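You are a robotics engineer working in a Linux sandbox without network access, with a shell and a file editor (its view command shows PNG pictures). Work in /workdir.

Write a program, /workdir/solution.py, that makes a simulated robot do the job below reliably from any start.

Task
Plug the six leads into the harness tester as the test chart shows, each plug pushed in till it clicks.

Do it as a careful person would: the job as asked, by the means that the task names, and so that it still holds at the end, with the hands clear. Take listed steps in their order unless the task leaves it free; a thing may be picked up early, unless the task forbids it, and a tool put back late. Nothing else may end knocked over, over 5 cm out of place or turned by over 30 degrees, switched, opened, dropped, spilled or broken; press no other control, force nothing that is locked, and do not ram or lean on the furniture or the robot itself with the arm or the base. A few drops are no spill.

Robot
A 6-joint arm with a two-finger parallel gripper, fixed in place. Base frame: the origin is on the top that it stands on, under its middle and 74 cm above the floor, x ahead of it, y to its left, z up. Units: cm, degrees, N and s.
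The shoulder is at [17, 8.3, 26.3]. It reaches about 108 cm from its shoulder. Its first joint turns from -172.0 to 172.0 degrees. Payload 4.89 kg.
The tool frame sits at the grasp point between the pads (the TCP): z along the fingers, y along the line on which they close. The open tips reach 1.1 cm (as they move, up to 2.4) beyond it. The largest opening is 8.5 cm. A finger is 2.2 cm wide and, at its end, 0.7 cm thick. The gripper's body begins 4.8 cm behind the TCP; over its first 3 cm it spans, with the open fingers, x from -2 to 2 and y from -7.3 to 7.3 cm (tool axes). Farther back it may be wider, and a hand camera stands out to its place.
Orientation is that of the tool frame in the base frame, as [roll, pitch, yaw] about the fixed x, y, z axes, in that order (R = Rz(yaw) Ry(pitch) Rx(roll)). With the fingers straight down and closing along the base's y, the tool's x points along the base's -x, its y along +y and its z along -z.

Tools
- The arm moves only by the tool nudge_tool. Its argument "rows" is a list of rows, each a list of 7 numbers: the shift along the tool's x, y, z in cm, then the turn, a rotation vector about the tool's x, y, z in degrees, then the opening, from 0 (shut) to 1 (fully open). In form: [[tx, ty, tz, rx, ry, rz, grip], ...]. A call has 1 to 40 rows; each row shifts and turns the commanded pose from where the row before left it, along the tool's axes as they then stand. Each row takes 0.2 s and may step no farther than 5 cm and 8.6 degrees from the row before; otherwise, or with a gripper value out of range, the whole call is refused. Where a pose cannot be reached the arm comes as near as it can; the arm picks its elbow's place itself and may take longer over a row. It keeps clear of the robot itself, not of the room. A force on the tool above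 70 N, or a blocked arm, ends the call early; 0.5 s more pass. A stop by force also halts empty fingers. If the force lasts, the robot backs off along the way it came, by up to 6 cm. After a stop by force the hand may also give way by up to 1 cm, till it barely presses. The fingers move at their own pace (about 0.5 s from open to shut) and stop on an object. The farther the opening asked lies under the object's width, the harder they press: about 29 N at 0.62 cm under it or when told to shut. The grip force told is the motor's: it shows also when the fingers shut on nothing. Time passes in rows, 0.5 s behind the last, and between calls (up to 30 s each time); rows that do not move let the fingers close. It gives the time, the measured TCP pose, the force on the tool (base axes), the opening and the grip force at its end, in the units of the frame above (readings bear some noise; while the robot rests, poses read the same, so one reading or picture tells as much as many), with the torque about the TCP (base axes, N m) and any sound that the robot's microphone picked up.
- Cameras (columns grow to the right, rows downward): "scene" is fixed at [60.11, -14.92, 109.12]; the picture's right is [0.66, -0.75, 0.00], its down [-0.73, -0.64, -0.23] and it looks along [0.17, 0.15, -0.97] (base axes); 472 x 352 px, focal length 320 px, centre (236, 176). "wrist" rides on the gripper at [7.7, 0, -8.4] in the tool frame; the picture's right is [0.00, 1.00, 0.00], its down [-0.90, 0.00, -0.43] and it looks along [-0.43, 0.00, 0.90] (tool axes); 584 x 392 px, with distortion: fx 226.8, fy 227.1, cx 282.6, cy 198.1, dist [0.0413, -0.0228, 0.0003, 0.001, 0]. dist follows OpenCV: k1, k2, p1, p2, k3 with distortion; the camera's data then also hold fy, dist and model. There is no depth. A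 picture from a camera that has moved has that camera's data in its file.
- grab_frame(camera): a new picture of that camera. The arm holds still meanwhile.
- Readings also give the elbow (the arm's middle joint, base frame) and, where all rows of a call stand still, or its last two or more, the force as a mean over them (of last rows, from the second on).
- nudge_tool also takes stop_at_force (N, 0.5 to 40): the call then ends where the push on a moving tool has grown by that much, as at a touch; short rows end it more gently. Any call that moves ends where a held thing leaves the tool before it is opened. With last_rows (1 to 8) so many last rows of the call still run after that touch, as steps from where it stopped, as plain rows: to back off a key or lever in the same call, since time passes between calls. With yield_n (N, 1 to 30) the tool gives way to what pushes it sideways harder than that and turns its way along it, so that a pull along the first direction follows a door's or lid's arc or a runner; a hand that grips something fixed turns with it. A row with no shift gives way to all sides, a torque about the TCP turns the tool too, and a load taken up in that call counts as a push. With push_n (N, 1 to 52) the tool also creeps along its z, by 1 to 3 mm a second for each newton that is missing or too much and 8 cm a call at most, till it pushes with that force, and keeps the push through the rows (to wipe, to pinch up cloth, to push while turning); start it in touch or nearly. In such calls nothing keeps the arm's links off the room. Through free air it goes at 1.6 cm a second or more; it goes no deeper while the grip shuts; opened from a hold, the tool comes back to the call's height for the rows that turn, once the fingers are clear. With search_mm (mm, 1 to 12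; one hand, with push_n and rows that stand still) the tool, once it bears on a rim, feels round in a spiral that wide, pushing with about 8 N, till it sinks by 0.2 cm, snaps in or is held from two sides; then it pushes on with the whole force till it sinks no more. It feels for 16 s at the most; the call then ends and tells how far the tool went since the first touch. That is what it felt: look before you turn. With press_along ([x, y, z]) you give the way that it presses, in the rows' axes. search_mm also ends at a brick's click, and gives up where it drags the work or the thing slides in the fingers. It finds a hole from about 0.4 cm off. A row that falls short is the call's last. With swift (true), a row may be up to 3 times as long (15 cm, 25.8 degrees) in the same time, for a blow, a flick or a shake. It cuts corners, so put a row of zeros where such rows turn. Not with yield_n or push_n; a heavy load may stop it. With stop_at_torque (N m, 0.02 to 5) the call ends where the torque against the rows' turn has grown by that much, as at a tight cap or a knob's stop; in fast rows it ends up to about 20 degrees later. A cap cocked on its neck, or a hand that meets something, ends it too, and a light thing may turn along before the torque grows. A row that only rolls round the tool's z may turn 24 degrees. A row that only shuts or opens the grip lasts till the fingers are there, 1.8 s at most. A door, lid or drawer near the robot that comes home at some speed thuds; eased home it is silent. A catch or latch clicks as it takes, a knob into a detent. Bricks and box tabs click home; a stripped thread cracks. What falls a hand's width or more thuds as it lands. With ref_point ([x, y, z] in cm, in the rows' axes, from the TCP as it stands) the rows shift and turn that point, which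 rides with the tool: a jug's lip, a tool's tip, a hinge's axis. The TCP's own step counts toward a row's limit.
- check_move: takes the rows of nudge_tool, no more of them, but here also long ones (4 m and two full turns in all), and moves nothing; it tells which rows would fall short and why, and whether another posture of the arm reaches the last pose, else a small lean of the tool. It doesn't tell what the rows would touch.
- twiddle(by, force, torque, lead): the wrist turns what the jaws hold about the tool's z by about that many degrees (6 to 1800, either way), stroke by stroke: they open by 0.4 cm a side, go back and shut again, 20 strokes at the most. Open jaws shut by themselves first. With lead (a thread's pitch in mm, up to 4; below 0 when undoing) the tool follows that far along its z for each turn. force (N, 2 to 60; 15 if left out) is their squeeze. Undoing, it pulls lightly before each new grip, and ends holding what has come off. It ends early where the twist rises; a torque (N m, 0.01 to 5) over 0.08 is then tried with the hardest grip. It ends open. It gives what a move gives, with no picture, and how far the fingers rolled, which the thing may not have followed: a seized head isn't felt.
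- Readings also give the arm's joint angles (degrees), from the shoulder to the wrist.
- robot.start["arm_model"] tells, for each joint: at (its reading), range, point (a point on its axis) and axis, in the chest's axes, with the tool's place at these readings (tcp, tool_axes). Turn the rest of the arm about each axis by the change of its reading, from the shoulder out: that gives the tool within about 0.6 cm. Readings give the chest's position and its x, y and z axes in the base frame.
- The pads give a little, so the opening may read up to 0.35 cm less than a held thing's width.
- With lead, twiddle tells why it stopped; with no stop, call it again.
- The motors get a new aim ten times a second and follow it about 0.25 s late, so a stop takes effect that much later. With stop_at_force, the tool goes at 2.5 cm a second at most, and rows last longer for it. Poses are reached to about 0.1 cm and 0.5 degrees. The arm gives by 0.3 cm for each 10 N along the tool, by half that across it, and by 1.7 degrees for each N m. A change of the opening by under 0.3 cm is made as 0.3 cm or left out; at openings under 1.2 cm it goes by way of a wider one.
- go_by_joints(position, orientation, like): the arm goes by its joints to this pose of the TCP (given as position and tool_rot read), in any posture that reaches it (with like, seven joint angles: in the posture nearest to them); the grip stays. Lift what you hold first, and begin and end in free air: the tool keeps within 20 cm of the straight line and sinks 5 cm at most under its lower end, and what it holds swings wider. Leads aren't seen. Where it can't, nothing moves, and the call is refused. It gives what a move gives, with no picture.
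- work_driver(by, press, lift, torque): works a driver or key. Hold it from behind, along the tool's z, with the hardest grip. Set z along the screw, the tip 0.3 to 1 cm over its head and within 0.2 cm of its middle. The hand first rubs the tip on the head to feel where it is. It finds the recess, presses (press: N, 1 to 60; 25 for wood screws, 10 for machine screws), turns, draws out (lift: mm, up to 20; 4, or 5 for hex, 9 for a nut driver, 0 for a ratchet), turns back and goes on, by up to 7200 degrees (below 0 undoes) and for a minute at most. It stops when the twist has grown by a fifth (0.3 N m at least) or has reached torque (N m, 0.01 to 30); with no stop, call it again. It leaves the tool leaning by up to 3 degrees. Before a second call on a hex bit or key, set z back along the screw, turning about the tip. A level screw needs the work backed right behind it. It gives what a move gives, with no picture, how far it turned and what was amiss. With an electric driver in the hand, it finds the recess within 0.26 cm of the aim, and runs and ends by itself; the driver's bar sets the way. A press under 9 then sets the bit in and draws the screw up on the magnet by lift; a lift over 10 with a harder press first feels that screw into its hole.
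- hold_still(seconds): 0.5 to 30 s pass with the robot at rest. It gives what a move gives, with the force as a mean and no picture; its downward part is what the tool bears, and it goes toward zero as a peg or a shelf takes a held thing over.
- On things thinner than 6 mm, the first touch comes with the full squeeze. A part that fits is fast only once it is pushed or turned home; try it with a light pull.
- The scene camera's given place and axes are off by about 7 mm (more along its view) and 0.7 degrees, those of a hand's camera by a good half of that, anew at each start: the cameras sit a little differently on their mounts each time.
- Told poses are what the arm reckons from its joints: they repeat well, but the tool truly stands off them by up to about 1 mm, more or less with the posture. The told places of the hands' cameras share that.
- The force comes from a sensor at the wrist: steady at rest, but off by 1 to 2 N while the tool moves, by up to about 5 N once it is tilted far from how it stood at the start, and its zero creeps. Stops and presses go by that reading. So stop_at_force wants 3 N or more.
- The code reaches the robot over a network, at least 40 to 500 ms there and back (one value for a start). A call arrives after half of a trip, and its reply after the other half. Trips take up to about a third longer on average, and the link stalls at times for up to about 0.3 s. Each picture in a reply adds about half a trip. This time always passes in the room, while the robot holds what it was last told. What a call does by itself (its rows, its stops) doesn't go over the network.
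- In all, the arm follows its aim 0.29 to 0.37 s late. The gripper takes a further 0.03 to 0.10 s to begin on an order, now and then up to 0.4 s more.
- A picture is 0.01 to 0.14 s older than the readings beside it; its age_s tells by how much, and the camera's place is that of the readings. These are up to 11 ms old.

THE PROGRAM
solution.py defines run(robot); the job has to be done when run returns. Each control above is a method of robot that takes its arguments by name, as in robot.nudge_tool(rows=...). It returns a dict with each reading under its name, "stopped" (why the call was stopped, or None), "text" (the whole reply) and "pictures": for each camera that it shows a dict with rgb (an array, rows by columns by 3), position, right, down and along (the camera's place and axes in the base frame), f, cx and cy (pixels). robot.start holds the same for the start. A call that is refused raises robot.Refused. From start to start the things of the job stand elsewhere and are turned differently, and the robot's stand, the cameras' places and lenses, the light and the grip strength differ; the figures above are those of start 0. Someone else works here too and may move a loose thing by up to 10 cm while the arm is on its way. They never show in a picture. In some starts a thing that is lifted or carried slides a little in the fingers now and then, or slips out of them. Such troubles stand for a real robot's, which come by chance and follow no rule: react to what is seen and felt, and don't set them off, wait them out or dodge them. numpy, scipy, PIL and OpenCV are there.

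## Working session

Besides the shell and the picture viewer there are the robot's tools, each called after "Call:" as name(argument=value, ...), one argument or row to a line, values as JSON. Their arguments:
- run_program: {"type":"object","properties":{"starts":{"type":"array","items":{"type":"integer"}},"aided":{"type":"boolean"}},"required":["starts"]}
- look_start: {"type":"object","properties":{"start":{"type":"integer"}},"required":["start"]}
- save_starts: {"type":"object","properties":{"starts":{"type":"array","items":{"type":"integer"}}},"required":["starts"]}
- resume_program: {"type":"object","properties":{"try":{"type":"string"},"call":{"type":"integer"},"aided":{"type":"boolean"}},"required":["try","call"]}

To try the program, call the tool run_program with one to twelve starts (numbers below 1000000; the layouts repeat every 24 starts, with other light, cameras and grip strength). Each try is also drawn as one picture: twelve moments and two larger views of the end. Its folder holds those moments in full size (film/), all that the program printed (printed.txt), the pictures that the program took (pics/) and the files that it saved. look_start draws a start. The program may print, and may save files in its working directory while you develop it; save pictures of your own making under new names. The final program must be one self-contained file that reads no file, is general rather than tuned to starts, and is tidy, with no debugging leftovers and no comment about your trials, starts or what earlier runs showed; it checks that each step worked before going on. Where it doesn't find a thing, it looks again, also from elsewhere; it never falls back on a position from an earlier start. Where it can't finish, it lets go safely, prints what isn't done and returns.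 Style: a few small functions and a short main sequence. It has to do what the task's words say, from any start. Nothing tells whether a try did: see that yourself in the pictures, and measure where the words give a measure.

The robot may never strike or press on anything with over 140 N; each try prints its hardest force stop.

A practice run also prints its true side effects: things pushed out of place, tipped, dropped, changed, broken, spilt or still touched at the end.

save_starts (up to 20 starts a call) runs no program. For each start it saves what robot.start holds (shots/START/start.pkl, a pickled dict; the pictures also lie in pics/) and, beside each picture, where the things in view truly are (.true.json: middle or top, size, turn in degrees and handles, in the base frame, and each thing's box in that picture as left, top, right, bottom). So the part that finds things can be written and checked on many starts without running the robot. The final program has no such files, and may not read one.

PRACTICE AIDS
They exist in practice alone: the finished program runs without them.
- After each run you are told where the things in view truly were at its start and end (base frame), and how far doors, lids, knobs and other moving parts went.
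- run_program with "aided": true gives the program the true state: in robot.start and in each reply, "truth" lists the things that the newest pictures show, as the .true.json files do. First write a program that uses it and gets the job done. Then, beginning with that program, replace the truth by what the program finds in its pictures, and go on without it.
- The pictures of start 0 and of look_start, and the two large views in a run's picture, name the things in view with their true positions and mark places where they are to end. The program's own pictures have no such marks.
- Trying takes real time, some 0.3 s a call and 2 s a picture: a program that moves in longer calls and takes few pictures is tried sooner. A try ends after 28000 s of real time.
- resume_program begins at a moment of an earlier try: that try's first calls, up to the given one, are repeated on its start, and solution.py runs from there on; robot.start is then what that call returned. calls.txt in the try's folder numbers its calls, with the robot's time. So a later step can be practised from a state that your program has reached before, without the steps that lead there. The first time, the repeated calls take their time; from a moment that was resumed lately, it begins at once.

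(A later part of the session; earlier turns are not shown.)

```bash
cd /workdir && cat p3_see.py p4_bench.py
```

```text
# ---------------------------------------------------------------- finding plugs

@dataclass
class Plug:
    """A plug's middle and its (heading, roll, pitch); at zero it lies flat, nose toward the tester."""
    colour: str
    place: np.ndarray
    angles: np.ndarray
    match: float = 0.0

    @property
    def axes(self):
        return turn("ZYX", self.angles)

    def points(self, local):
        return self.place + np.asarray(local) @ self.axes.T


def colour_masks(rgb, white):
    """Which pixels show the bench, a plug's pale nose, and each lead's colour."""
    rgb = cv2.GaussianBlur(np.float32(rgb * 200.0 / white), (0, 0), 0.6)
    hue, strength, value = np.moveaxis(cv2.cvtColor(rgb, cv2.COLOR_RGB2HSV), -1, 0)
    green = rgb[..., 1] - rgb[..., 0]
    teal = (hue > 120) & (hue < 192)
    green /= max(np.median(np.append(green[teal & (green > 25)], 55.0)), 35.0)
    vivid = (strength > 0.42) & (value > 28)
    return {"bench": teal & (green > 0.4) & (strength > 0.27),
            "nose": (strength < 0.27) & (value > 100),
            "white": (strength < 0.25) & (value > 68),
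            "black": (green <= 0.4) & (value < 100) & (strength * value < 30) & (green > -0.25),
            "red": vivid & ((hue > 330) | (hue < 15)), "orange": vivid & (hue >= 15) & (hue < 37),
            "yellow": vivid & (hue >= 37) & (hue < 85), "blue": vivid & (hue > 198) & (hue < 250) & (strength * value > 30)}


def own_hand(pictures, white):
    """The pixels that the open hand covers: low in the picture, and never the bench."""
    free = np.any([colour_masks(p["rgb"], white)["bench"] for p in pictures], axis=0)
    free[:len(free) // 2] = True
    hand = cv2.morphologyEx(np.uint8(~free), cv2.MORPH_OPEN, np.ones((5, 5)))
    return cv2.dilate(hand, np.ones((9, 9))) > 0


def cover(pixels, grid, bloom=0.0):
    """How far each point of a grid lies inside the hull of some pixels, from 0 to 1."""
    hull = pixels[cv2.convexHull(np.float32(pixels), returnPoints=False)[:, 0]]
    normals = (np.roll(hull, -1, 0) - hull)[:, ::-1] * [1, -1]
    normals /= np.linalg.norm(normals, axis=1, keepdims=True) + 1e-9
    outside = (normals @ grid.T - (hull * normals).sum(1)[:, None]).max(0)
    return np.clip(0.5 + (bloom - outside) / 2, 0, 1)


class Sight:
    """A view sorted by colour. What the hand, the tester and seated plugs cover is left out."""

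    def __init__(self, view, white, hidden, seated=()):
        self.view = view
        pic = view.picture
        self.grid = np.stack(np.meshgrid(*map(np.arange, pic["rgb"].shape[1::-1])), -1).astype(float)
        lens = np.array([[pic["f"], 0, pic["cx"]], [0, pic["fy"], pic["cy"]], [0, 0, 1]])
        flat = cv2.undistortPoints(self.grid.reshape(-1, 1, 2), lens, np.array(pic["dist"])).reshape(self.grid.shape)
        rays = np.dstack([flat, np.ones(flat.shape[:2])]) @ view.axes.T
        front = view.place[1] - view.place[2] * rays[..., 1] / np.minimum(rays[..., 2], -1e-3)
        shown = ~hidden & (front > BENCH_FRONT) & (front < 20) & ((flat ** 2).sum(-1) < 2.2)
        boxes = [((-CASE_HALF - 0.4, -0.15, -1), (CASE_HALF + 0.4, 25, CASE_TOP + 0.3))]
        boxes += [(socket_place(name) - [1.2, 2.9, 1.1], socket_place(name) + [1.2, 0, 1.1]) for name in seated]
        for box in boxes:
            ends = [(np.array(corner) - view.place) / (rays + 1e-9) for corner in box]
            shown &= np.minimum(*ends).max(-1).clip(0) >= np.maximum(*ends).min(-1)
        masks = colour_masks(pic["rgb"], white)
        masks.update({f"about {colour}": cv2.dilate(np.uint8(masks[colour]), np.ones((5, 5))) > 0 for colour in CHART},
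                     shown=shown, clutter=~masks["bench"])
        self.masks = {name: cv2.GaussianBlur(np.float32(mask & shown), (0, 0), 0.7) for name, mask in masks.items()}

    def shows(self, name, points):
        """How much of a mask lies in line with each point."""
        pixels = self.view.pixels(points)
        return map_coordinates(self.masks[name], [pixels[..., 1], pixels[..., 0]], order=1)


class Patch:
    """The pixels of a sight around a plug, to compare poses of that plug with."""

    def __init__(self, sight, plug):
        self.view = view = sight.view
        middle = view.pixels(plug.place)
        half = 3.2 * view.picture["f"] / max((plug.place - view.place) @ view.axes[:, 2], 4.0)
        (left, top), (right, bottom) = np.maximum([middle - half, middle + half], 0).astype(int)
        step = 1 + int(half > 45)
        window = np.s_[top:bottom:step, left:right:step]
        self.grid = sight.grid[window].reshape(-1, 2)
        self.body, self.nose, bench, shown = (sight.masks[name][window].ravel()
                                              for name in (plug.colour, "nose", "bench", "shown"))
        self.weight = np.maximum(np.minimum(self.body + self.nose + bench, 1), 0.25) * (shown > 0.9)
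        self.pale = plug.colour == "white"

    def draw(self, plug, bloom):
        """How much the plug's body and its nose would cover each pixel."""
        body, boot, nose = (cover(self.view.pixels(plug.points(part)), self.grid, bloom) for part in (BODY, BOOT, NOSE))
        body = np.maximum(body, boot)
        if self.pale:
            return np.maximum(body, nose), self.nose
        if (self.view.place - plug.place) @ plug.axes[:, 1] > NOSE[0, 1]:
            return body * (1 - nose), nose
        return body, nose * (1 - body)

    def misses(self, plug, bloom):
        body, nose = self.draw(plug, bloom)
        return np.r_[self.weight * (body - self.body), 0.7 * self.weight * (nose - self.nose)]

    def match(self, plug, bloom):
        """About 0.9 where a plug lies just so, and under 0.5 where none does."""
        body, nose = self.draw(plug, bloom)
        near = cover(self.view.pixels(plug.points(corners(((-1.3, 1.3), (-2.2, 2.7), (-0.8, 0.8))))), self.grid)
        wrong = near * (abs(body - self.body) + 1.5 * np.maximum(nose - self.nose, 0))
        return (self.weight * (body - wrong)).sum() / max(body.sum(), 30.0)


def fit_plug(sights, plug, free=("across", "along", "heading")):
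    """Fit the named coordinates of a plug, and the pictures' bloom, to its outline in the sights."""
    patches = [Patch(sight, plug) for sight in sights]
    names = ("across", "along", "up", "heading", "roll", "pitch")
    spread = np.diag([1, 1, 1, 30, 30, 30.0])[[names.index(name) for name in free]]

    def moved(change):
        shift, swing = np.split(change[1:] @ spread, 2)
        return Plug(plug.colour, plug.points(shift), wrap(plug.angles + swing)), np.tanh(3 * change[0]) * ("up" in free)

    def misses(change):
        return np.concatenate([patch.misses(*moved(change)) for patch in patches] + [3 * change])

    fitted, bloom = moved(least_squares(misses, np.zeros(len(free) + 1), xtol=3e-3, ftol=2e-4, max_nfev=20).x)
    fitted.match = np.mean([patch.match(fitted, bloom) for patch in patches])
    return fitted


@functools.lru_cache
def plug_stencils(heading):
    """Weights for a lead's colour and for pale pixels that add up to 1 over a plug lying with this heading."""
    grid = np.stack(np.meshgrid(*[np.arange(-24, 25) * CELL] * 2), -1) @ turn("z", heading)[:2, :2]
    x, y = abs(grid[..., 0]), grid[..., 1]
    body, nose = (x < 0.95) & (y > -1.2) & (y < 1.4), (x < 0.7) & (y > 1.5) & (y < 2.25)
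    boot = (x < 0.3) & (y > -3.2) & (y < -1.2)
    bare = ((x > 0.6) & (x < 1.2) & (y > -2.8) & (y < -1.7)) | ((x < 0.7) & (y > 2.7) & (y < 3.3))
    own = 0.55 * body / body.sum() + 0.2 * boot / boot.sum() - 0.3 * bare / bare.sum()
    return np.float32(own), np.float32(0.25 * nose / nose.sum())


def guess_plugs(sight, colour, near, span):
    """Rough poses of up to four plugs within some span of a place."""
    xs, ys = np.array(near)[:2, None] + np.arange(-span - 3.6, span + 3.6, CELL)
    own = sight.view.flatten(sight.masks[colour], xs, ys, 1.2)
    rows, columns = np.nonzero(cv2.GaussianBlur(own, (0, 0), 0.6 / CELL)[24:-24, 24:-24] > 0.5)
    if not len(rows):
        return []
    xs, ys = xs[columns.min():columns.max() + 49], ys[rows.min():rows.max() + 49]
    flats = [sight.view.flatten(sight.masks[name], xs, ys, 1.2) for name in (colour, "nose")]
    headings = np.arange(-180, 180, 15)
    scores = np.array([sum(cv2.matchTemplate(flat, stencil, cv2.TM_CCORR)
                           for flat, stencil in zip(flats, plug_stencils(heading))) for heading in headings])
    heading, y, x = np.meshgrid(headings, ys[24:-24], xs[24:-24], indexing="ij")
    guesses = []
    while len(guesses) < 4 and scores.max() > 0.5:
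        at = np.unravel_index(scores.argmax(), scores.shape)
        guesses.append(Plug(colour, np.array([x[at], y[at], LYING_Z]), np.array([heading[at], 0.0, 0.0]), scores[at]))
        apart = np.hypot(x[0] - x[at], y[0] - y[at])
        scores[(apart < 1.4) & (abs(wrap(headings - heading[at])) < 100)[:, None, None]] = 0
        if guesses[-1].match > 0.85 and colour != "white":
            scores[:, apart < 1.4] = 0
    return guesses


def find_plugs(sight, colour):
    """The plugs of one colour that a sight shows on the bench."""
    guesses = guess_plugs(sight, colour, sight.view.place, 30.0)
    return distinct([fit_plug([sight], guess) for guess in guesses if abs(guess.place[0]) < BENCH_HALF])


def measure_plug(sights, plug):
    """A plug from close sights: lying flat, or raised and leaning where that fits clearly better."""
    guesses = [(guess, sight.view.place) for sight in sights for guess in guess_plugs(sight, plug.colour, plug.place, 2.2)]
    flats = distinct([fit_plug(sights, guess) for guess in [plug] + [guess for guess, _ in guesses]])
    flats = sorted(flats, key=lambda flat: np.linalg.norm(flat.place - plug.place) - 3 * flat.match)[:1]
    if not flats or flats[0].match < 0.6:
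        patches = [Patch(sight, plug) for sight in sights]
        lifted = [Plug(plug.colour, guess.place + rise * (eye - guess.place) / (eye[2] - LYING_Z), guess.angles)
                  for guess, eye in guesses for rise in np.arange(0, 4.1, 0.5)]
        start = max(lifted + flats, key=lambda guess: sum(patch.match(guess, 0) for patch in patches), default=plug)
    else:
        start = flats[0]
    leaning = fit_plug(sights, start, ("across", "along", "up", "heading", "roll", "pitch"))
    leaning.angles[1] *= abs(leaning.angles[1]) > 15
    leaning.place[2] = max(leaning.place[2] - 0.1, LYING_Z)
    is_raised = leaning.place[2] > LYING_Z + 0.3 or leaning.angles[1] != 0 or not -4.5 < leaning.angles[2] < 9
    return leaning if not flats or is_raised and leaning.match > flats[0].match + 0.02 else flats[0]


def distinct(plugs):
    """The best of some finds that are not the same plug, the clearest first."""
    kept = []
    for plug in sorted(plugs, key=lambda plug: -plug.match):
        if plug.match > 0.4 and all(np.linalg.norm(plug.place - other.place) > 1.6 for other in kept):
            kept.append(plug)
    return kept


def socket_gap(sights, socket):
    """How far the rear edge of the plug in a socket lies behind that of a seated one, or None where it is empty."""
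    gaps = np.arange(-0.85, 0.86, 0.03)
    top = [[(x, SEATED_Y + BODY[0, 1] - gap, 0.8) for x in np.linspace(-1.3, 1.3, 27)] for gap in gaps]
    seen = np.min([sight.shows(COLOUR_OF[socket], socket_place(socket) + top) for sight in sights], axis=0).mean(1)
    body = seen[:15].mean()
    return gaps[15:][np.argmax(np.r_[seen[15:-1], 0] < 0.7 * body)] if body > 0.4 else None


def socket_skew(sights, socket):
    """How far the boot of the plug in a socket stands off the socket's axis."""
    boot = lattice(((-0.9, 0.9), (-3.9, -3.3), (0, 0)), (37, 5, 1))
    seen = sum(sight.shows(COLOUR_OF[socket], socket_place(socket) + boot) for sight in sights)
    return abs(seen @ boot[:, 0]) / max(seen.sum(), 1)


def trace_cable(sights, plug, length):
    """Points a centimetre apart on the cable behind a plug, each with its heading and how well it shows."""
    point = np.array([*plug.points([0, -2.2, 0])[:2], CABLE_Z])
    heading, bend, trail = plug.angles[0] + 180, 0.0, []
    for _ in range(length):
        bends = np.arange(-40.0, 41.0, 4.0)
        ways = np.radians(heading + bends[:, None] * np.linspace(1, 1.4, 8))
        ahead = point + np.cumsum(0.25 * np.stack([-np.sin(ways), np.cos(ways), 0 * ways], -1), axis=1)
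        seen = sum(s.shows(plug.colour, ahead) + 0.3 * s.shows("clutter", ahead) for s in sights)
        seen /= 1.3 * np.maximum(sum(s.shows("shown", ahead) for s in sights), 1)
        best = np.argmax(gaussian_filter1d(seen.mean(1), 1.5) - 0.002 * abs(bends - 0.6 * bend))
        point, bend = ahead[best, 3], bends[best]
        heading += bend
        trail.append((point, heading, seen[best, 2:5].mean()))
        if len(trail) > 4 and max(step[2] for step in trail[-5:]) < 0.35:
            break
    while trail and trail[-1][2] < 0.6:
        trail.pop()
    return trail


def clutter(sights, points, but=None):
    """The share of the points at which something may be, other than the lead of one colour."""
    bare = np.max([s.shows("bench", points) + (s.shows(f"about {but}", points) if but else 0) for s in sights], axis=0)
    return np.mean(np.max([s.shows("clutter", points) for s in sights], axis=0) * np.clip(1 - bare, 0, 1))


def course(sights, plug):
    """Close points along a plug and the near half of its cable."""
    line = [plug.points([0, y, 0]) for y in (1.2, -1.0)] + [point for point, _, _ in trace_cable(sights, plug, 20)]
    return np.concatenate([np.linspace(*pair, 10) for pair in zip(line, line[1:])])


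def is_upper(sights, at, lines):
    """Whether the first of two crossing lines of points keeps its colour better than the second."""
    view = max(sights, key=lambda s: s.shows("shown", at[None])[0] / np.linalg.norm(at - s.view.place)).view
    image, usual, close = np.float32(view.picture["rgb"]), [], []
    for line in lines:
        pixels, apart = np.float32(view.pixels(line)), np.linalg.norm(line - at, axis=1)
        tones = cv2.remap(image, pixels[None], None, cv2.INTER_LINEAR)[0]
        usual.append(np.median(tones[apart < 2.5], axis=0))
        close.append(tones[apart < 0.7] - usual[-1])
    return (close[0] @ (usual[1] - usual[0])).max() < (close[1] @ (usual[0] - usual[1])).max()


def crossings(sights, found):
    """The colours (upper, lower) at all crossings of the leads that some plugs belong to."""
    courses = [(plug.colour, course(sights, plug)) for plugs in found.values() for plug in plugs]
    pairs = set()
    for (one, line), (other, other_line) in itertools.combinations(courses, 2):
        apart = np.linalg.norm(line[:, None, :2] - other_line[:, :2], axis=2).min(1)
        while one != other and apart.min() < 0.12:
            at = line[apart.argmin()]
            pairs.add((one, other) if is_upper(sights, at, (line, other_line)) else (other, one))
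            apart[np.linalg.norm(line - at, axis=1) < 1.5] = np.inf
    return pairs


def other_leads(sights, points, plug):
    """The share of the points at which all sights show the same lead, other than a plug's own; its nose does not count."""
    nose = np.max([cover(s.view.pixels(plug.points(NOSE)), s.view.pixels(points), 2.0) for s in sights], axis=0)
    shows = [np.min([s.shows(other, points) for s in sights], axis=0) * (1 - nose * (other == "white"))
             for other in CHART if other != plug.colour]
    return np.max(shows, axis=0).mean()


def is_straddled(sight, plug):
    """Whether another lead runs along over a plug's rear. Shadows there come out black, so black has to run all along."""
    top = plug.points(lattice(((-0.8, 0.8), (-1.0, 0.6), (0.8, 0.8)), (17, 5, 1))).reshape(17, 5, 3)
    shares = {other: (sight.shows(other, top) * (1 - sight.shows(plug.colour, top))).mean(0) for other in CHART}
    return any(shares[other][:5 if other == "black" else 2].min() > 0.1 for other in CHART if other != plug.colour)


@functools.lru_cache
def cable_stencil(heading):
    """Weights for a lead's colour that add up to 1 over a piece of cable with this heading."""
    x, y = np.moveaxis(abs(np.stack(np.meshgrid(*[np.arange(-10, 11) * CELL] * 2), -1) @ turn("z", heading)[:2, :2]), -1, 0)
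    line, flanks = (x < 0.16) & (y < 1.2), (x > 0.55) & (x < 0.85) & (y < 1.2)
    return np.float32(line / line.sum() - flanks / flanks.sum())


def cable_pieces(sights, colour):
    """Points about a centimetre apart at which the sights agree on a lead's cable, each with the cable's heading."""
    xs, ys = np.arange(-BENCH_HALF, BENCH_HALF, CELL), np.arange(BENCH_FRONT, 3, CELL)
    finds = []
    for z in np.arange(CABLE_Z, SOCKET_Z, 0.7):
        own, shown = (sum(s.view.flatten(s.masks[name], xs, ys, z) for s in sights) for name in (colour, "shown"))
        for heading in range(0, 180, 12):
            scores = cv2.filter2D(own / np.maximum(shown, 2), -1, cable_stencil(heading)) - 0.03 * z
            finds += [(scores[row, column], xs[column], ys[row], z, heading) for row, column in np.argwhere(scores > 0.55)]
    finds, pieces = np.array(sorted(finds)).reshape(-1, 5), []
    while len(finds):
        pieces.append((finds[-1, 1:4], finds[-1, 4]))
        finds = finds[np.linalg.norm(finds[:, 1:3] - finds[-1, 1:3], axis=1) > 0.9]
    return pieces
# ---------------------------------------------------------------- getting about and looking

def lattice(box, counts):
    return np.array(list(itertools.product(*(np.linspace(*side, count) for side, count in zip(box, counts)))))


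def both_sides(points):
    return np.vstack([points, points * [1, -1, 1]])


def raised(pose, height):
    return pose[0] + height * UP, pose[1]


def socket_span(colour):
    return np.linalg.norm(np.subtract(*map(socket_place, CHART[colour])))


def slack(colour, place):
    """How much cable is to spare when a lead runs from one of its sockets by way of some place to the other."""
    return CABLE_LENGTH - sum(np.linalg.norm(place - socket_place(name) + [0, 4, 0]) for name in CHART[colour])


@functools.lru_cache
def hand_points(opening):
    """Points that fill the fingers, their links, the gripper's body and the camera, in the tool frame."""
    gap = opening / 2
    tip = TIP - 1.3 * (opening / FULL_OPEN) ** 2.5
    boxes = (((-1.1, 1.1), (gap, gap + 0.75), (0.5, tip)), ((-1.1, 1.1), (gap, gap + 1.3), (-2.7, 0.5)),
             ((-1.9, 1.9), (0, min(gap + 3.2, 7.3)), (-4.8, -2.7)), ((-2, 2), (0, min(gap + 4.8, 7.3)), (-7.8, -4.8)),
             ((-4, 4), (0, 6), (-22, -7.8)), ((4, 10.2), (0, 2.5), (-12, -6.5)))
    return both_sides(np.vstack([lattice(box, (3, 4, 4)) for box in boxes]))


class Bench:
    """The work place: what is plugged in, where the hand may go, and what the camera finds."""

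    def __init__(self, arm):
        self.arm = arm
        self.seated = set()
        self.last_seen = {}
        self.loose = {}
        self.mirages = []
        self.landings = []
        self.chance = np.random.default_rng(0)
        self.hub = {name: arm.reply[reading] for name, reading in
                    (("position", "position"), ("orientation", "tool_rot"), ("like", "joint angles"))}

    def open_sockets(self, colour):
        return [name for name in CHART[colour] if name not in self.seated]

    def loops_around(self, place):
        """The finished leads that hang around a place or close by it."""
        return [colour for colour, (left, right) in CHART.items() if not self.open_sockets(colour)
                and slack(colour, place) > -2.5 and socket_place(left)[0] - 2 < place[0] < socket_place(right)[0] + 2]

    def strains(self, start, end):
        """Whether a move would draw taut a finished lead that hangs around its start."""
        return any(slack(colour, end) < min(slack(colour, start) - 0.3, 1.0) for colour in self.loops_around(start))

    def would_loop(self, plug, place):
        """Whether moving a plug to some place takes it up to or across its lead's other plug."""
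        sides = [(np.array([plug.place, place]) - other.place) @ other.axes[:, 0] for other in self.loose.get(plug.colour, ())
                 if 1.6 < np.linalg.norm(other.place - plug.place) < 14]
        return any(after * np.sign(before) < min(abs(before), 3.5) for before, after in sides)

    def is_free(self, place, angles, opening, ignore_seated=False):
        """Whether the hand reaches this pose, clear of the robot, the bench, the tester, its chart and seated plugs."""
        points = place + hand_points(opening) @ hand_axes(angles).T
        if not self.arm.in_reach(place, angles) or np.hypot(*self.arm.from_shoulder(points).T[:2]).min() < BASE_ROOM:
            return False
        boxes = [((-CASE_HALF - 0.6, -0.4, 0), (CASE_HALF + 0.6, 25, CASE_TOP + 0.6)), ((-18, 8, 0), (18, 25, 60))]
        boxes += [(socket_place(name) - [half, length, half], socket_place(name) + [half, 0, half])
                  for name in self.seated for half, length in ((1.2, 2.9), (0.8, 5.3)) if not ignore_seated]
        return points[:, 2].min() > 0 and not any(((points > low) & (points < high)).all(1).any() for low, high in boxes)

    def is_open_way(self, path, opening, ignore_seated=False):
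        """Whether the hand is free all along a path of poses."""
        return all(self.is_free(*pose, opening, ignore_seated) for pose in in_steps(path, 2.0, 10.0)[1:])

    def can_take(self, grasp, ignore_seated=False):
        way = grasp.way_in()
        return self.is_free(*way[0], grasp.opening) and self.is_open_way(way, grasp.opening, ignore_seated)

    def times_tried(self, grasp):
        """How often the fingertips have come down in vain about where and how they would for this grasp."""
        tips, across = grasp.landing()
        return sum(np.linalg.norm(tips - old[0]) < 1.2 and abs(across @ old[1]) > 0.985 for old in self.landings)

    def travel(self, goal, opening):
        """Bring the empty hand to a pose above everything on the bench."""
        arm, start = self.arm, self.arm.pose()
        arm.opening = opening
        for between in ([], [HUB], [raised(start, 8), HUB], [raised(start, 8), HUB, raised(goal, 8)]):
            if self.is_open_way([start, *between, goal], opening):
                return arm.move(*between, goal)
        raise Trouble("there is no way to a pose")

    def go_home(self):
        """Bring the hand back to the hub; from an awkward posture, by the joints."""
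        try:
            self.travel(HUB, FULL_OPEN)
        except Trouble:
            self.arm.shift(8 * UP, force=15)
            self.arm.reply = self.arm.call("go_by_joints", **self.hub)

    def look_from(self, camera, at_sockets=False):
        """A sight straight down from this camera place, or from the nearest one that the arm reaches."""
        inward = np.array([-camera[0], -18 - camera[1], 0]) / max(np.hypot(camera[0], 18 + camera[1]), 1)
        for step in range(0, 30, 2):
            for angles in ((0, 0, 25), (0, -15, 25), (0, 15, 25), (0, 0, 40)):
                pose = camera + step * inward - hand_axes(angles) @ CAMERA, angles
                if self.is_free(*pose, FULL_OPEN):
                    self.travel(pose, FULL_OPEN)
                    return Sight(self.arm.look(), self.arm.white, self.arm.hand, () if at_sockets else self.seated)
        raise Trouble("there is no place to look from")

    def loose_plugs(self, colour, finds):
        """The likeliest of some finds, as many as the lead has loose plugs, and noted for the next search."""
        def belief(plug):
            return plug.match - 0.15 * sum(np.linalg.norm(plug.place - place) < 2 for place in self.mirages)

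        plugs = self.loose[colour] = sorted(distinct(finds), key=belief, reverse=True)[:len(self.open_sockets(colour))]
        if plugs:
            self.last_seen[colour] = np.mean([plug.place for plug in plugs], axis=0)
        return plugs, len(plugs) == len(self.open_sockets(colour)) and belief(plugs[-1]) > 0.68

    def find(self, colour):
        """The loose plugs of one colour; looks from place to place till it is sure of all of them or has been to all."""
        near, finds = self.last_seen.get(colour, HUB[0]), []
        first = (near[0], min(near[1] - 3, -8), 27)
        for camera in [first] + sorted(SURVEY, key=lambda camera: abs(camera[0] - first[0])):
            finds += find_plugs(self.look_from(np.array(camera, float)), colour)
            plugs, sure = self.loose_plugs(colour, finds)
            if sure:
                break
        return plugs

    def survey(self, colours):
        """The loose plugs that a sweep along the bench shows, by colour, and its sights."""
        side = 1 if self.arm.pose()[0][0] < 0 else -1
        sights = [self.look_from(np.array(camera, float)) for camera in sorted(SURVEY[:5])[::side]]
        return {colour: self.loose_plugs(colour, sum((find_plugs(sight, colour) for sight in sights), []))[0]
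                for colour in colours}, sights

    def inspect(self, rough):
        """Measure a plug from both of its sides; gives the plug and the two sights."""
        across = turn("z", rough.angles[0])[:, 0]
        above = np.array([rough.place[0], min(rough.place[1] - 2, -4.5 - 6.5 * abs(across[1])), 20.0])
        sights = [self.look_from(above + side * 6.5 * across) for side in (1, -1)]
        plug = measure_plug(sights, rough)
        if plug.match < 0.6:
            self.mirages.append(rough.place)
        if plug.match < 0.35:
            raise Trouble(f"the {plug.colour} plug is no longer there")
        return plug, sights

    def look_behind(self, plug):
        """Two wide sights of the bench behind a plug and toward the front."""
        behind = plug.points([0, -8, 0])
        middle = np.array([0.85 * behind[0], (behind[1] - 20) / 2, 26.0])
        return [self.look_from(middle + [side, 0, 0]) for side in (-5, 5)]

    def look_at_sockets(self, names):
        """By socket, how far the plug that sticks in it stands out and askew; empty ones are left out."""
        sights, gaps, skews = {}, {}, {}
        for name in sorted(names, key=lambda name: socket_place(name)[0]):
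            stations = sorted(sorted((-28, -18, -9, 0, 9, 18, 28), key=lambda x: abs(x - socket_place(name)[0]))[:2])
            for x in stations:
                sights[x] = sights.get(x) or self.look_from(np.array([x, -2.5, 19.0]), at_sockets=True)
            pair = [sights[x] for x in stations]
            gap = socket_gap(pair, name)
            log("socket", name, gap and round(gap, 2), truth_near(self, Plug(COLOUR_OF[name], socket_place(name) + [0, SEATED_Y, 0], np.zeros(3))))
            if gap is not None:
                gaps[name], skews[name] = gap, socket_skew(pair, name)
        return gaps, skews
```

```bash
cd /workdir && sed -n 1,400p p5_handle.py
```

```text
# ---------------------------------------------------------------- gripping

@dataclass
class Grasp:
    """A pose of the hand, its opening and the plug that it takes. A run-up along the plug clears what lies on it."""
    place: np.ndarray
    angles: np.ndarray
    opening: float
    plug: Plug
    run_up: float = 0.0
    cost: float = 0.0
    is_direct: bool = True
    widths: tuple = (0.9, 2.5)

    @property
    def pose(self):
        return self.place, self.angles

    def way_in(self):
        entry = self.place + self.run_up * turn("z", self.plug.angles[0])[:, 1]
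        along = hand_axes(self.angles)[:, 2]
        return [(entry + height * along / along[2], self.angles) for height in (APPROACH, 4.0, 0.0)] + [self.pose]

    def landing(self):
        """Where the fingertips come down, and the line on which they close."""
        axes = hand_axes(self.angles)
        return self.way_in()[2][0] + TIP * axes[:, 2], axes[:, 1]

    def lands_on(self, plug):
        """Whether a finger would come down on some other plug."""
        tips = both_sides(lattice(((-1.3, 1.3), (self.opening / 2, self.opening / 2 + 1), (0.8, TIP)), (10, 4, 3)))
        local = (self.way_in()[2][0] + tips @ hand_axes(self.angles).T - plug.place) @ plug.axes
        return ((local > [-1.1, -1.4, -2]) & (local < [1.1, 2.3, 1])).all(1).any()

    def nose_room(self):
        """How far the plug's nose stands out before the fingertips."""
        tips = self.place + corners(((-PAD_HALF, PAD_HALF), (0,), (TIP,))) @ hand_axes(self.angles).T
        return ((self.plug.points(NOSE_TIP) - tips) @ self.plug.axes[:, 1]).min()

    def carrying(self, nose, angles=(0, 0, 0)):
        """The hand's pose that has the plug's nose at this place, and the plug at these angles."""
        change = turn("ZYX", angles) @ self.plug.axes.T
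        heading = self.angles[0] + wrap(angles[0] - self.plug.angles[0])
        return (nose + change @ (self.place - self.plug.points(NOSE_TIP)),
                hand_angles(change @ hand_axes(self.angles), heading))

    def carried(self, place, angles):
        """The plug, when the hand is at this pose."""
        change = hand_axes(angles) @ hand_axes(self.angles).T
        return Plug(self.plug.colour, place + change @ (self.plug.place - self.place),
                    Rotation.from_matrix(change @ self.plug.axes).as_euler("ZYX", degrees=True))

    def either_way(self):
        """This grasp and, for a hand that stands steep enough, the same with the fingers swapped and the camera behind."""
        return [self] + [replace(self, angles=self.angles * [1, -1, -1] + [half_turn, 0, 0], cost=self.cost + 0.3)
                         for half_turn in (180, -180) if self.angles[2] < 25]

    def finger_clutter(self, sights, inner, place):
        """How much lies at the tips, beside the fingers (from some way off the middle) and between them, at a place."""
        axes, sides = hand_axes(self.angles).T, (inner, self.opening / 2 + 0.85)
        outside = [both_sides(lattice(((-1.3, 1.3), sides, depths), (9, 4, 5))) for depths in ((1.2, TIP - 0.1), (-2.4, 0.6))]
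        between = lattice(((-1.2, 1.2), (-0.36 * self.opening, 0.36 * self.opening), (-2.4, 1.0)), (8, 9, 9))
        return np.array([*(clutter(sights, place + points @ axes) for points in outside),
                         other_leads(sights, place + between @ axes, self.plug)])


def cheapest_first(grasps):
    return sorted(grasps, key=lambda grasp: grasp.cost)


def twisted(plug, skew, roll):
    """A plug as it will lie between fingers that are turned and rolled by so much against it."""
    return replace(plug, place=plug.place + abs(roll) / 50 * UP, angles=plug.angles + [skew, roll, 0])


def plug_grasp(plug, tilt, twist=(0, 0), front=0.85, lift=0.2, run_up=0.0):
    """Fingers on both sides of a plug, their front edge so far before its middle and their tips so high."""
    plug = twisted(plug, *twist)
    axes = hand_axes((0, 0, tilt))
    tips = corners(((-PAD_HALF, PAD_HALF), (0,), (TIP,))) @ axes.T
    place = [0, front - tips[:, 1].max(), lift - LYING_Z - tips[:, 2].min()]
    opening = 2.75 + 0.04 * abs(twist[0]) + 0.025 * abs(twist[1])
    return Grasp(plug.points(place), hand_angles(plug.axes @ axes, plug.angles[0]), opening, plug, run_up)


def seat_angles(arm, grasp, socket, roll=0):
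    """The angles of a held plug at which the arm reaches a socket: square, or at the end of its reach a little askew."""
    deep = socket_place(socket) + [0, 0.6, 0]
    leans = (np.array([side * askew, side * askew / 10 + roll, 0]) for askew in np.arange(0, 6.5, 0.1) for side in (-1, 1))
    return next((angles for angles in leans if arm.in_reach(*grasp.carrying(deep, angles), margin=0.15)), None)


def tilt_costs(arm, plug, socket):
    """The tilts of the hand that get a plug into a socket, each with a cost that is nothing for the squarest."""
    leans = {tilt: seat_angles(arm, plug_grasp(plug, tilt), socket) for tilt in TILTS}
    askew = {tilt: abs(lean[0]) for tilt, lean in leans.items() if lean is not None}
    if not askew:
        raise Trouble(f"{socket} is out of reach")
    best = min(askew, key=askew.get)
    return {tilt: 0.004 * abs(tilt - best) + 0.4 * (askew[tilt] - askew[best]) for tilt in askew}


def ways_to_socket(bench, grasp, socket):
    """Paths that lift a plug and bring it before its socket; a first plug spreads its lead along the bench's front."""
    mouth, lean = socket_place(socket), seat_angles(bench.arm, grasp, socket)
    nose = grasp.plug.points(NOSE_TIP)
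    lanes = (-14, -10, -5) if len(bench.open_sockets(grasp.plug.colour)) == 2 else (-7, -4)
    if bench.loops_around(grasp.plug.place):
        lanes = sorted({max(lane, min(nose[1], -3.5)) for lane in lanes})
    lifted = raised(grasp.pose, CARRY_Z - grasp.plug.place[2])
    clear = lifted[0] - [0, max(nose[1] + 3.0, 0), 0], lifted[1]
    for lane in lanes if lean is not None else ():
        for inward in (1, 4):
            way = [lifted, clear, grasp.carrying(np.array([mouth[0] - inward * np.sign(mouth[0]), lane, CARRY_Z]), lean),
                   grasp.carrying(mouth + [0.12 * lean[0], -3.2, 1.2], lean)]
            if bench.is_open_way([grasp.pose] + way, 2.0, ignore_seated=True):
                yield way
                break


def grasp_risk(bench, grasp, sights):
    """The risk that the fingers miss or meet something; a run-up may also sweep a lead against the nose or draw it taut."""
    plug, inner = grasp.plug, grasp.opening / 2 - 0.12
    risk = grasp.finger_clutter(sights, inner, grasp.way_in()[2][0]) @ [3, 5, 25]
    risk += 0.3 * bench.times_tried(grasp) + 6 * max(0.62 - plug.match, 0)
    if grasp.run_up:
        risk += 0.15 + 0.03 * max(grasp.run_up, 0) + grasp.finger_clutter(sights, inner, grasp.place) @ [0.4, 1.5, 0]
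    if grasp.run_up > 3:
        ahead = plug.points(lattice(((-0.6, 0.6), (2.3, 4.8), (-0.5, 0.2)), (4, 14, 2)))
        risk += 3 * other_leads(sights, ahead, plug) + bench.strains(grasp.landing()[0], plug.points([0, -1.5, 0]))
    return risk


def plan_grasp(bench, plug, sights, socket):
    """The best grasp of a loose plug, or None. One that does not reach the socket serves to lay the plug elsewhere."""
    options, costs = [], tilt_costs(bench.arm, plug, socket)
    for tilt, twist, (front, lift), run_up in itertools.product(TILTS, TWISTS, HOLDS, (0, -2.3, 2, 4, 6)):
        if run_up and (any(twist) or front < 0.5):
            continue
        grasp = replace(plug_grasp(plug, tilt, twist, front, lift, run_up), is_direct=tilt in costs and not twist[1])
        grasp.cost = (costs.get(tilt, 0.7) + 0.018 * abs(twist[0]) + 0.05 * abs(twist[1]) + 0.1 * (0.85 - front)
                      + 0.15 * (lift - 0.2) + grasp_risk(bench, grasp, sights))
        options += grasp.either_way()
    return next((grasp for grasp in cheapest_first(options)
                 if bench.can_take(grasp) and (not grasp.is_direct or any(ways_to_socket(bench, grasp, socket)))), None)


def pace(bench, place):
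    """The step and the force limit for a move to or from a place: gentler among finished leads."""
    return {"step": 0.2, "force": 4.5} if bench.loops_around(place) else {"step": 0.5, "force": 6}


def take(bench, grasp, opening=0.0):
    """Come down on a grasp and shut the fingers; gives the width of what they hold."""
    arm = bench.arm
    over, near, entry, _ = grasp.way_in()
    bench.landings.append(grasp.landing())
    bench.travel(over, grasp.opening)
    arm.move(near)
    if not arm.move(entry, step=0.5, force=6):
        if arm.pose()[0][2] > entry[0][2] + 0.4:
            log("landed", feel(arm), entry[0].round(1))
            raise Trouble("the fingers came down on something")
        arm.shift(0.12 * UP)
    if grasp.run_up and not arm.shift(grasp.place - entry[0], **pace(bench, entry[0])):
        back_out(bench, grasp)
        raise Trouble("the fingers ran into something")
    return arm.grip(opening)


def back_out(bench, grasp):
    """Open the fingers and undo a run-up, so that a lead that it swept along lies slack again."""
    bench.arm.grip(grasp.opening)
    bench.arm.move(grasp.way_in()[2], step=0.4, force=8)


def let_go(bench):
    """Open the fingers a little and draw them out, up and away from the tester."""
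    arm = bench.arm
    if arm.opening <= 1:
        arm.grip(np.clip(arm.reply["grip_width"] + 0.9, 1.6, FULL_OPEN))
    place, angles = arm.pose()
    if place[2] < SAFE_Z:
        along = hand_axes(angles)[:, 2]
        out = place + 2.5 * along / along[2], angles
        ways = [out, raised(out, max(SAFE_Z + 1 - out[0][2], 1))], [raised((place, angles), SAFE_Z + 1 - place[2])]
        arm.move(*ways[not arm.in_reach(*ways[0][-1])], step=1.0, force=15)


# ---------------------------------------------------------------- moving a plug to a better spot

def hides(colour, plug):
    """How much a lead, once it hangs between its sockets, is in the way of a loose plug."""
    left, right = (socket_place(name)[0] for name in CHART[colour])
    x = np.linspace(left, right, 41)
    y = -4 - 0.43 * np.sqrt(CABLE_LENGTH ** 2 - (right - left) ** 2) * (1 - abs(np.linspace(-1, 1, 41)) ** 1.5)
    near = np.clip(1.6 - np.hypot(x - plug.place[0], y - plug.place[1]).min() / 3.5, 0, 1)
    inside = left < plug.place[0] < right and plug.place[1] > np.interp(plug.place[0], x, y)
    beneath = np.clip([2 - abs(plug.place[0] - x[[0, -1]]).min() / 2.7, 2.25 + plug.place[1] / 4], 0, 1).prod()
    return max(near, 0.5 * inside, 3 * beneath)


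def exposure(bench, spot):
    """How much the other leads, and the finished ones above all, are in the way of a plug laid on some spot."""
    return max(hides(colour, spot) * (1 if bench.open_sockets(colour) else 1.6) for colour in CHART if colour != spot.colour)


def reach_cost(bench, spot, tilts):
    """The cost of the best plain grasp of a plug on some spot, given the costs of the hand's tilts."""
    grasps = [grasp for tilt in tilts for grasp in replace(plug_grasp(spot, tilt), cost=tilts[tilt]).either_way()]
    return next((grasp.cost for grasp in cheapest_first(grasps) if bench.can_take(grasp)), 2.0)


def free_spots(bench, plug, sights, socket):
    """Poses to which a plug can be swung on its cable, with room to be gripped there: each a cost and a pose, best first."""
    anchors = [socket_place(name) + [0, -4, 0] for name in CHART[plug.colour] if name in bench.seated]
    room = lattice(((-2.8, 2.8), (-4.5, 2.5), (-0.5, 1.7)), (12, 15, 2))
    tilts, spots = tilt_costs(bench.arm, plug, socket), []
    for across, along in itertools.product(np.arange(-15.0, 16.0, 2.5), np.arange(-20.0, 11.0, 2.5)):
        place = (plug.place + turn("z", plug.angles[0]) @ [across, along, 0]) * [1, 1, 0] + LYING_Z * UP
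        spot = Plug(plug.colour, place, np.array([wrap(plug.angles[0] - np.degrees(np.arctan(across / 14))), 0, 0]))
        is_slack = all(np.linalg.norm(place - anchor) < CABLE_LENGTH - 4 for anchor in anchors)
        if is_slack and -27 < place[1] < -7 and abs(place[0]) < 38 and np.hypot(across, along) > 3:
            points = spot.points(room)
            unseen = 1 - np.max([sight.shows("shown", points) for sight in sights], axis=0).mean()
            spots.append((6 * clutter(sights, points, plug.colour) + 0.7 * unseen + 0.015 * np.hypot(across, along)
                          + 0.004 * abs(spot.angles[0]) + 0.012 * abs(place[1] + 19) + bench.chance.uniform(0, 0.1)
                          + 0.8 * exposure(bench, spot) + 2 * bench.would_loop(plug, place), spot))
    return sorted(((cost + reach_cost(bench, spot, tilts), spot) for cost, spot in sorted(spots, key=first)[:50]), key=first)


def cable_grasps(bench, plug, sights):
    """Pinches on a plug's cable; those close behind the plug, on this cable alone and with room come first."""
    flat = Plug(plug.colour, plug.place * [1, 1, 0] + LYING_Z * UP, plug.angles * [1, 0, 0])
    pieces = [(0.025 * abs(step - 1.5), point, heading)
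              for step, (point, heading, seen) in enumerate(trace_cable(sights, plug, 18)) if seen > 0.6]
    pieces += [(0.3 + 0.025 * np.linalg.norm(point - plug.place), point, heading)
               for point, heading in cable_pieces(sights, plug.colour) if 3.5 < np.linalg.norm(point - plug.place) < 20]
    options = []
    for cost, point, heading in pieces:
        around = lattice(((-0.6, 0.6), (-1.5, 1.5), (0, 0.3)), (5, 11, 2)) @ turn("z", heading).T
        cost += 2 * clutter(sights, point + around, plug.colour)
        for side, skew, tilt in itertools.product((0, 180), (0, -25, 25), (5, 25, 45)):
            angles = np.array([wrap(heading + side + skew), 0.0, tilt])
            axes = hand_axes(angles)
            lowest = point + turn("z", angles[0]) @ [0, -PAD_HALF * (1 - tilt / 60), max(0.06 - point[2], -1.3)]
            grasp = Grasp(lowest - TIP * axes[:, 2] + PAD_HALF * axes[:, 0], angles, 1.6 + 0.03 * abs(skew), flat,
                          widths=(0.12, 0.55))
            if bench.is_free(*grasp.pose, grasp.opening):
                grasp.cost = (cost + 0.003 * tilt + 0.005 * abs(skew) + 0.0005 * abs(angles[0]) + 0.3 * bench.times_tried(grasp)
                              + grasp.finger_clutter(sights, 0.5 + 0.02 * abs(skew), grasp.place) @ [4, 8, 15]
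                              + bench.chance.uniform(0, 0.1))
                options.append(grasp)
    return filter(bench.can_take, cheapest_first(options))


def swept_clutter(grasp, path, sights):
    """How much lies in the way of the fingertips and of the plug, as the shut hand follows a path."""
    plug_points = lattice(((-0.9, 0.9), (-2.5, 2.2), (-0.2, 1.0)), (3, 6, 2))
    tip_points = lattice(((-1.1, 1.1), (-0.55 * grasp.opening, 0.55 * grasp.opening), (0, TIP)), (3, 3, 3))
    total = 0.0
    for start, end in zip([grasp.pose] + path, path):
        points = [np.vstack([grasp.carried(place, angles).points(plug_points), place + tip_points @ hand_axes(angles).T])
                  for place, angles in in_steps([start, end], 1.0, 90.0)[1:]]
        total += np.linalg.norm(end[0] - start[0]) * clutter(sights, np.vstack(points), grasp.plug.colour)
    return total


def pull_paths(bench, grasp, plug, spot):
    """Paths, with their costs, that bring a plug to a spot: a near pinch lifts or steers it, a far one only draws it."""
    rod, move = (grasp.place - plug.place) * [1, 1, 0], (spot.place - plug.place) * [1, 1, 0]
    drawn = move @ rod / np.linalg.norm(rod)
    if np.linalg.norm(rod) < 8:
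        end = grasp.carrying(spot.points(NOSE_TIP), spot.angles)
        costs = {0.7: 0.1 * max(-drawn, 0), 4.0: 2.0 * bench.strains(plug.place, spot.place)}
    else:
        end = grasp.place + move, grasp.angles
        costs = {0.7: 0.1 * (np.linalg.norm(move) - drawn) + 0.05 * max(8 - drawn, 0)}
    for lift, cost in costs.items() if end[0][1] > BENCH_FRONT + 1 else ():
        yield cost + bench.strains(grasp.place, end[0]), [raised(grasp.pose, lift), raised(end, lift), raised(end, 0.3)]


def cable_pulls(bench, plug, sights, socket):
    """Ways to bring a plug to a free spot by its cable: each a cost, a pinch and a path."""
    spots = free_spots(bench, plug, sights, socket)[:40]
    return [(grasp.cost + spot_cost + path_cost + 0.6 * swept_clutter(grasp, path[:2], sights), grasp, path)
            for grasp in itertools.islice(cable_grasps(bench, plug, sights), 6) for spot_cost, spot in spots
            for path_cost, path in pull_paths(bench, grasp, plug, spot)]


def front_grasps(bench, plug, sights, crowd):
    """Grips on the front of a plug or on its nose alone that miss the other plugs of a crowd; the safest come first."""
    options = []
    for (skew, roll), run_up, (tilt, front, opening) in itertools.product(TWISTS, (0, 1.5), FRONT_HOLDS):
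        grasp = plug_grasp(plug, tilt, (skew, roll), front, run_up=run_up)
        grasp.opening = opening + 0.015 * front * abs(skew) + 0.025 * abs(roll)
        if not any(grasp.lands_on(other) for other in crowd if other is not plug):
            grasp.cost = 0.008 * abs(skew) + 0.025 * abs(roll) + 0.1 * (front - 2) + grasp_risk(bench, grasp, sights)
            options += grasp.either_way()
    return filter(bench.can_take, cheapest_first(options))


def nose_pulls(bench, plug, sights, crowd):
    """Ways to draw a plug out of a tangle by its front, best away from a crowd of plugs: each a cost, a grasp and a path."""
    room = lattice(((-2.2, 2.2), (-1.6, 2.6), (-0.5, 1.2)), (12, 10, 3))
    beside = sum((other.place - plug.place) @ plug.axes[:, 0] for other in crowd)
    for grasp in itertools.islice(front_grasps(bench, plug, sights, crowd), 3):
        for across, along in ((0, 4), (0, 6), (-2.5, 4), (2.5, 4), (-4, 2), (4, 2), (-4, 6), (4, 6)):
            place = plug.place + turn("z", plug.angles[0]) @ [across, along, 0]
            spot = Plug(plug.colour, place, plug.angles - [5 * across, 0, 0])
            nose = spot.points(NOSE_TIP)
            end = grasp.carrying(nose, spot.angles)
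            path = [raised(grasp.pose, 0.3), raised(end, 0.3), end]
            if BENCH_FRONT + 3 < nose[1] < -2:
                yield (grasp.cost + 6 * clutter(sights, spot.points(room), plug.colour) + 0.03 * across * np.clip(beside, -2, 2)
                       + 0.6 * swept_clutter(grasp, path[1:2], sights) + 2 * bench.strains(plug.place, nose)
                       + 0.4 * exposure(bench, spot), grasp, path)


def neighbours(bench, plug, sights):
    """The loose plugs that lie against a plug."""
    guesses = [guess for colour in CHART if bench.open_sockets(colour) for guess in guess_plugs(sights[0], colour, plug.place, 4.0)]
    others = distinct([fit_plug(sights, guess) for guess in distinct(guesses)])
    return [other for other in others if other.match > 0.55 and 1.6 < np.linalg.norm(other.place - plug.place) < 3.8]


def plan_pull(bench, plug, sights, socket, budget):
    """The cheapest grasp and path that free a plug, or None. A plug that lies against it may be drawn away instead."""
    crowd = [plug] + neighbours(bench, plug, sights[:2])
    options = [(cost + 0.6 * (len(crowd) > 1), *way) for cost, *way in cable_pulls(bench, plug, sights, socket)]
    options += [way for drawn in crowd if drawn.match > 0.5 for way in nose_pulls(bench, drawn, sights, crowd)]
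    for cost, grasp, path in sorted(options, key=first):
        if cost < budget and bench.is_open_way(path, grasp.opening):
            log("pull", grasp.plug.colour, "nose" * (grasp.widths[0] > 0.5), round(cost, 2), round(grasp.cost, 2), [o.colour for o in crowd[1:]], grasp.place.round(1), grasp.angles.round(), "lift", round(path[0][0][2] - grasp.place[2], 1), "by", (path[1][0] - path[0][0])[:2].round(1))
            return grasp, path
    return None


def pull_free(bench, plug, sights, socket, budget=np.inf):
    """Make room to grip an awkward plug; says whether a way was found that costs no more than some budget."""
    plan = plan_pull(bench, plug, sights + bench.look_behind(plug), socket, budget)
    if plan is None:
        return False
    arm, (grasp, path) = bench.arm, plan
    width = take(bench, grasp)
    log("pinch", width)
    if not grasp.widths[0] < width < grasp.widths[1]:
        raise Trouble(f"the {grasp.plug.colour} lead was not gripped alone")
    if not arm.move(*path, step=0.4, force=4):
        log("pull stopped", feel(arm))
        back = (grasp.place - arm.pose()[0]) * [1, 1, 0]
        arm.shift(back * 3 / max(np.linalg.norm(back), 7.5), step=0.4, force=4)
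        arm.shift((path[-1][0] - arm.pose()[0]) * UP, step=0.4, force=4)
    bench.last_seen[grasp.plug.colour] = grasp.carried(*arm.pose()).place
    let_go(bench)
    return True


def lay_down(bench, grasp, spots, roll=0):
    """Lay a held plug on the first of these spots that the hand gets to."""
    arm = bench.arm
    place, angles = arm.pose()
    if grasp.carried(place, angles).points(NOSE_TIP)[1] > -2.5 and place[2] > SOCKET_Z:
        arm.shift([0, -3, 0], step=0.5, force=25)
    for spot in spots:
        start = arm.pose()
        end = grasp.carrying(spot.points(NOSE_TIP) + (0.2 + abs(roll) / 30) * UP, spot.angles + [0, roll, 0])
        path = [raised(start, max(CARRY_Z - grasp.carried(*start).place[2], 0)), raised(end, CARRY_Z - spot.place[2]), end]
        if arm.reply["grip_width"] > 1 and bench.is_open_way([start] + path, 2.0, ignore_seated=True):
            log("lay down", spot.place.round(1), spot.angles.round(), roll)
            if arm.move(*path[:2], **pace(bench, spot.place)):
                arm.move(end, step=0.5, force=5)
                bench.last_seen[spot.colour] = spot.place
                return
    if arm.reply["grip_width"] > 1 and grasp.carried(*arm.pose()).place[1] < -7:
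        arm.shift((grasp.place - arm.pose()[0]) * UP, step=0.5, force=4)


# ---------------------------------------------------------------- plugging in

def check_hold(bench, grasp):
    """Look at a held plug; where its nose shows from the front, correct the grasp by how far it has slid and turned."""
    arm, colour = bench.arm, grasp.plug.colour
    if not 1.45 < arm.reply["grip_width"] < 2.5:
        raise Trouble(f"the {colour} plug is not between the fingers")
    view, plug = arm.look(), grasp.carried(*arm.pose())
    window = np.zeros(view.picture["rgb"].shape[:2], np.uint8)
    for box in (((-0.85, 0.85), (-2.6, 1.6), (0.6, 0.8)), ((-1.6, 1.6), (1.5, 3.4), (0.6, 0.8))):
        cv2.fillConvexPoly(window, cv2.convexHull(view.pixels(plug.points(corners(box))).round().astype(np.int32)), 1)
    sight = Sight(view, arm.white, window == 0)
    if is_straddled(sight, plug):
        raise Trouble(f"another lead is between the fingers with the {colour} plug")
    if (view.place - plug.place) @ plug.axes[:, 1] < -5 or sight.shows("shown", plug.points(NOSE)).max() < 0.5:
        return grasp
    fitted = fit_plug([sight], plug)
    if fitted.match < 0.6:
        fitted = max(fitted, fit_plug([sight], replace(plug, place=plug.points([0, -1.2, 0]))), key=lambda fit: fit.match)
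    slid, turned = (fitted.place - plug.place) @ plug.axes[:, 1], wrap(fitted.angles[0] - plug.angles[0])
    log("hold", arm.reply["grip_width"], "slid", round(slid, 2), "turned", round(turned, 1), round(fitted.match, 2), round(plug.angles[0]), truth_near(bench, plug))
    if fitted.match < 0.3 or not -1.7 < slid < 1.0 or abs(turned) > 15:
```

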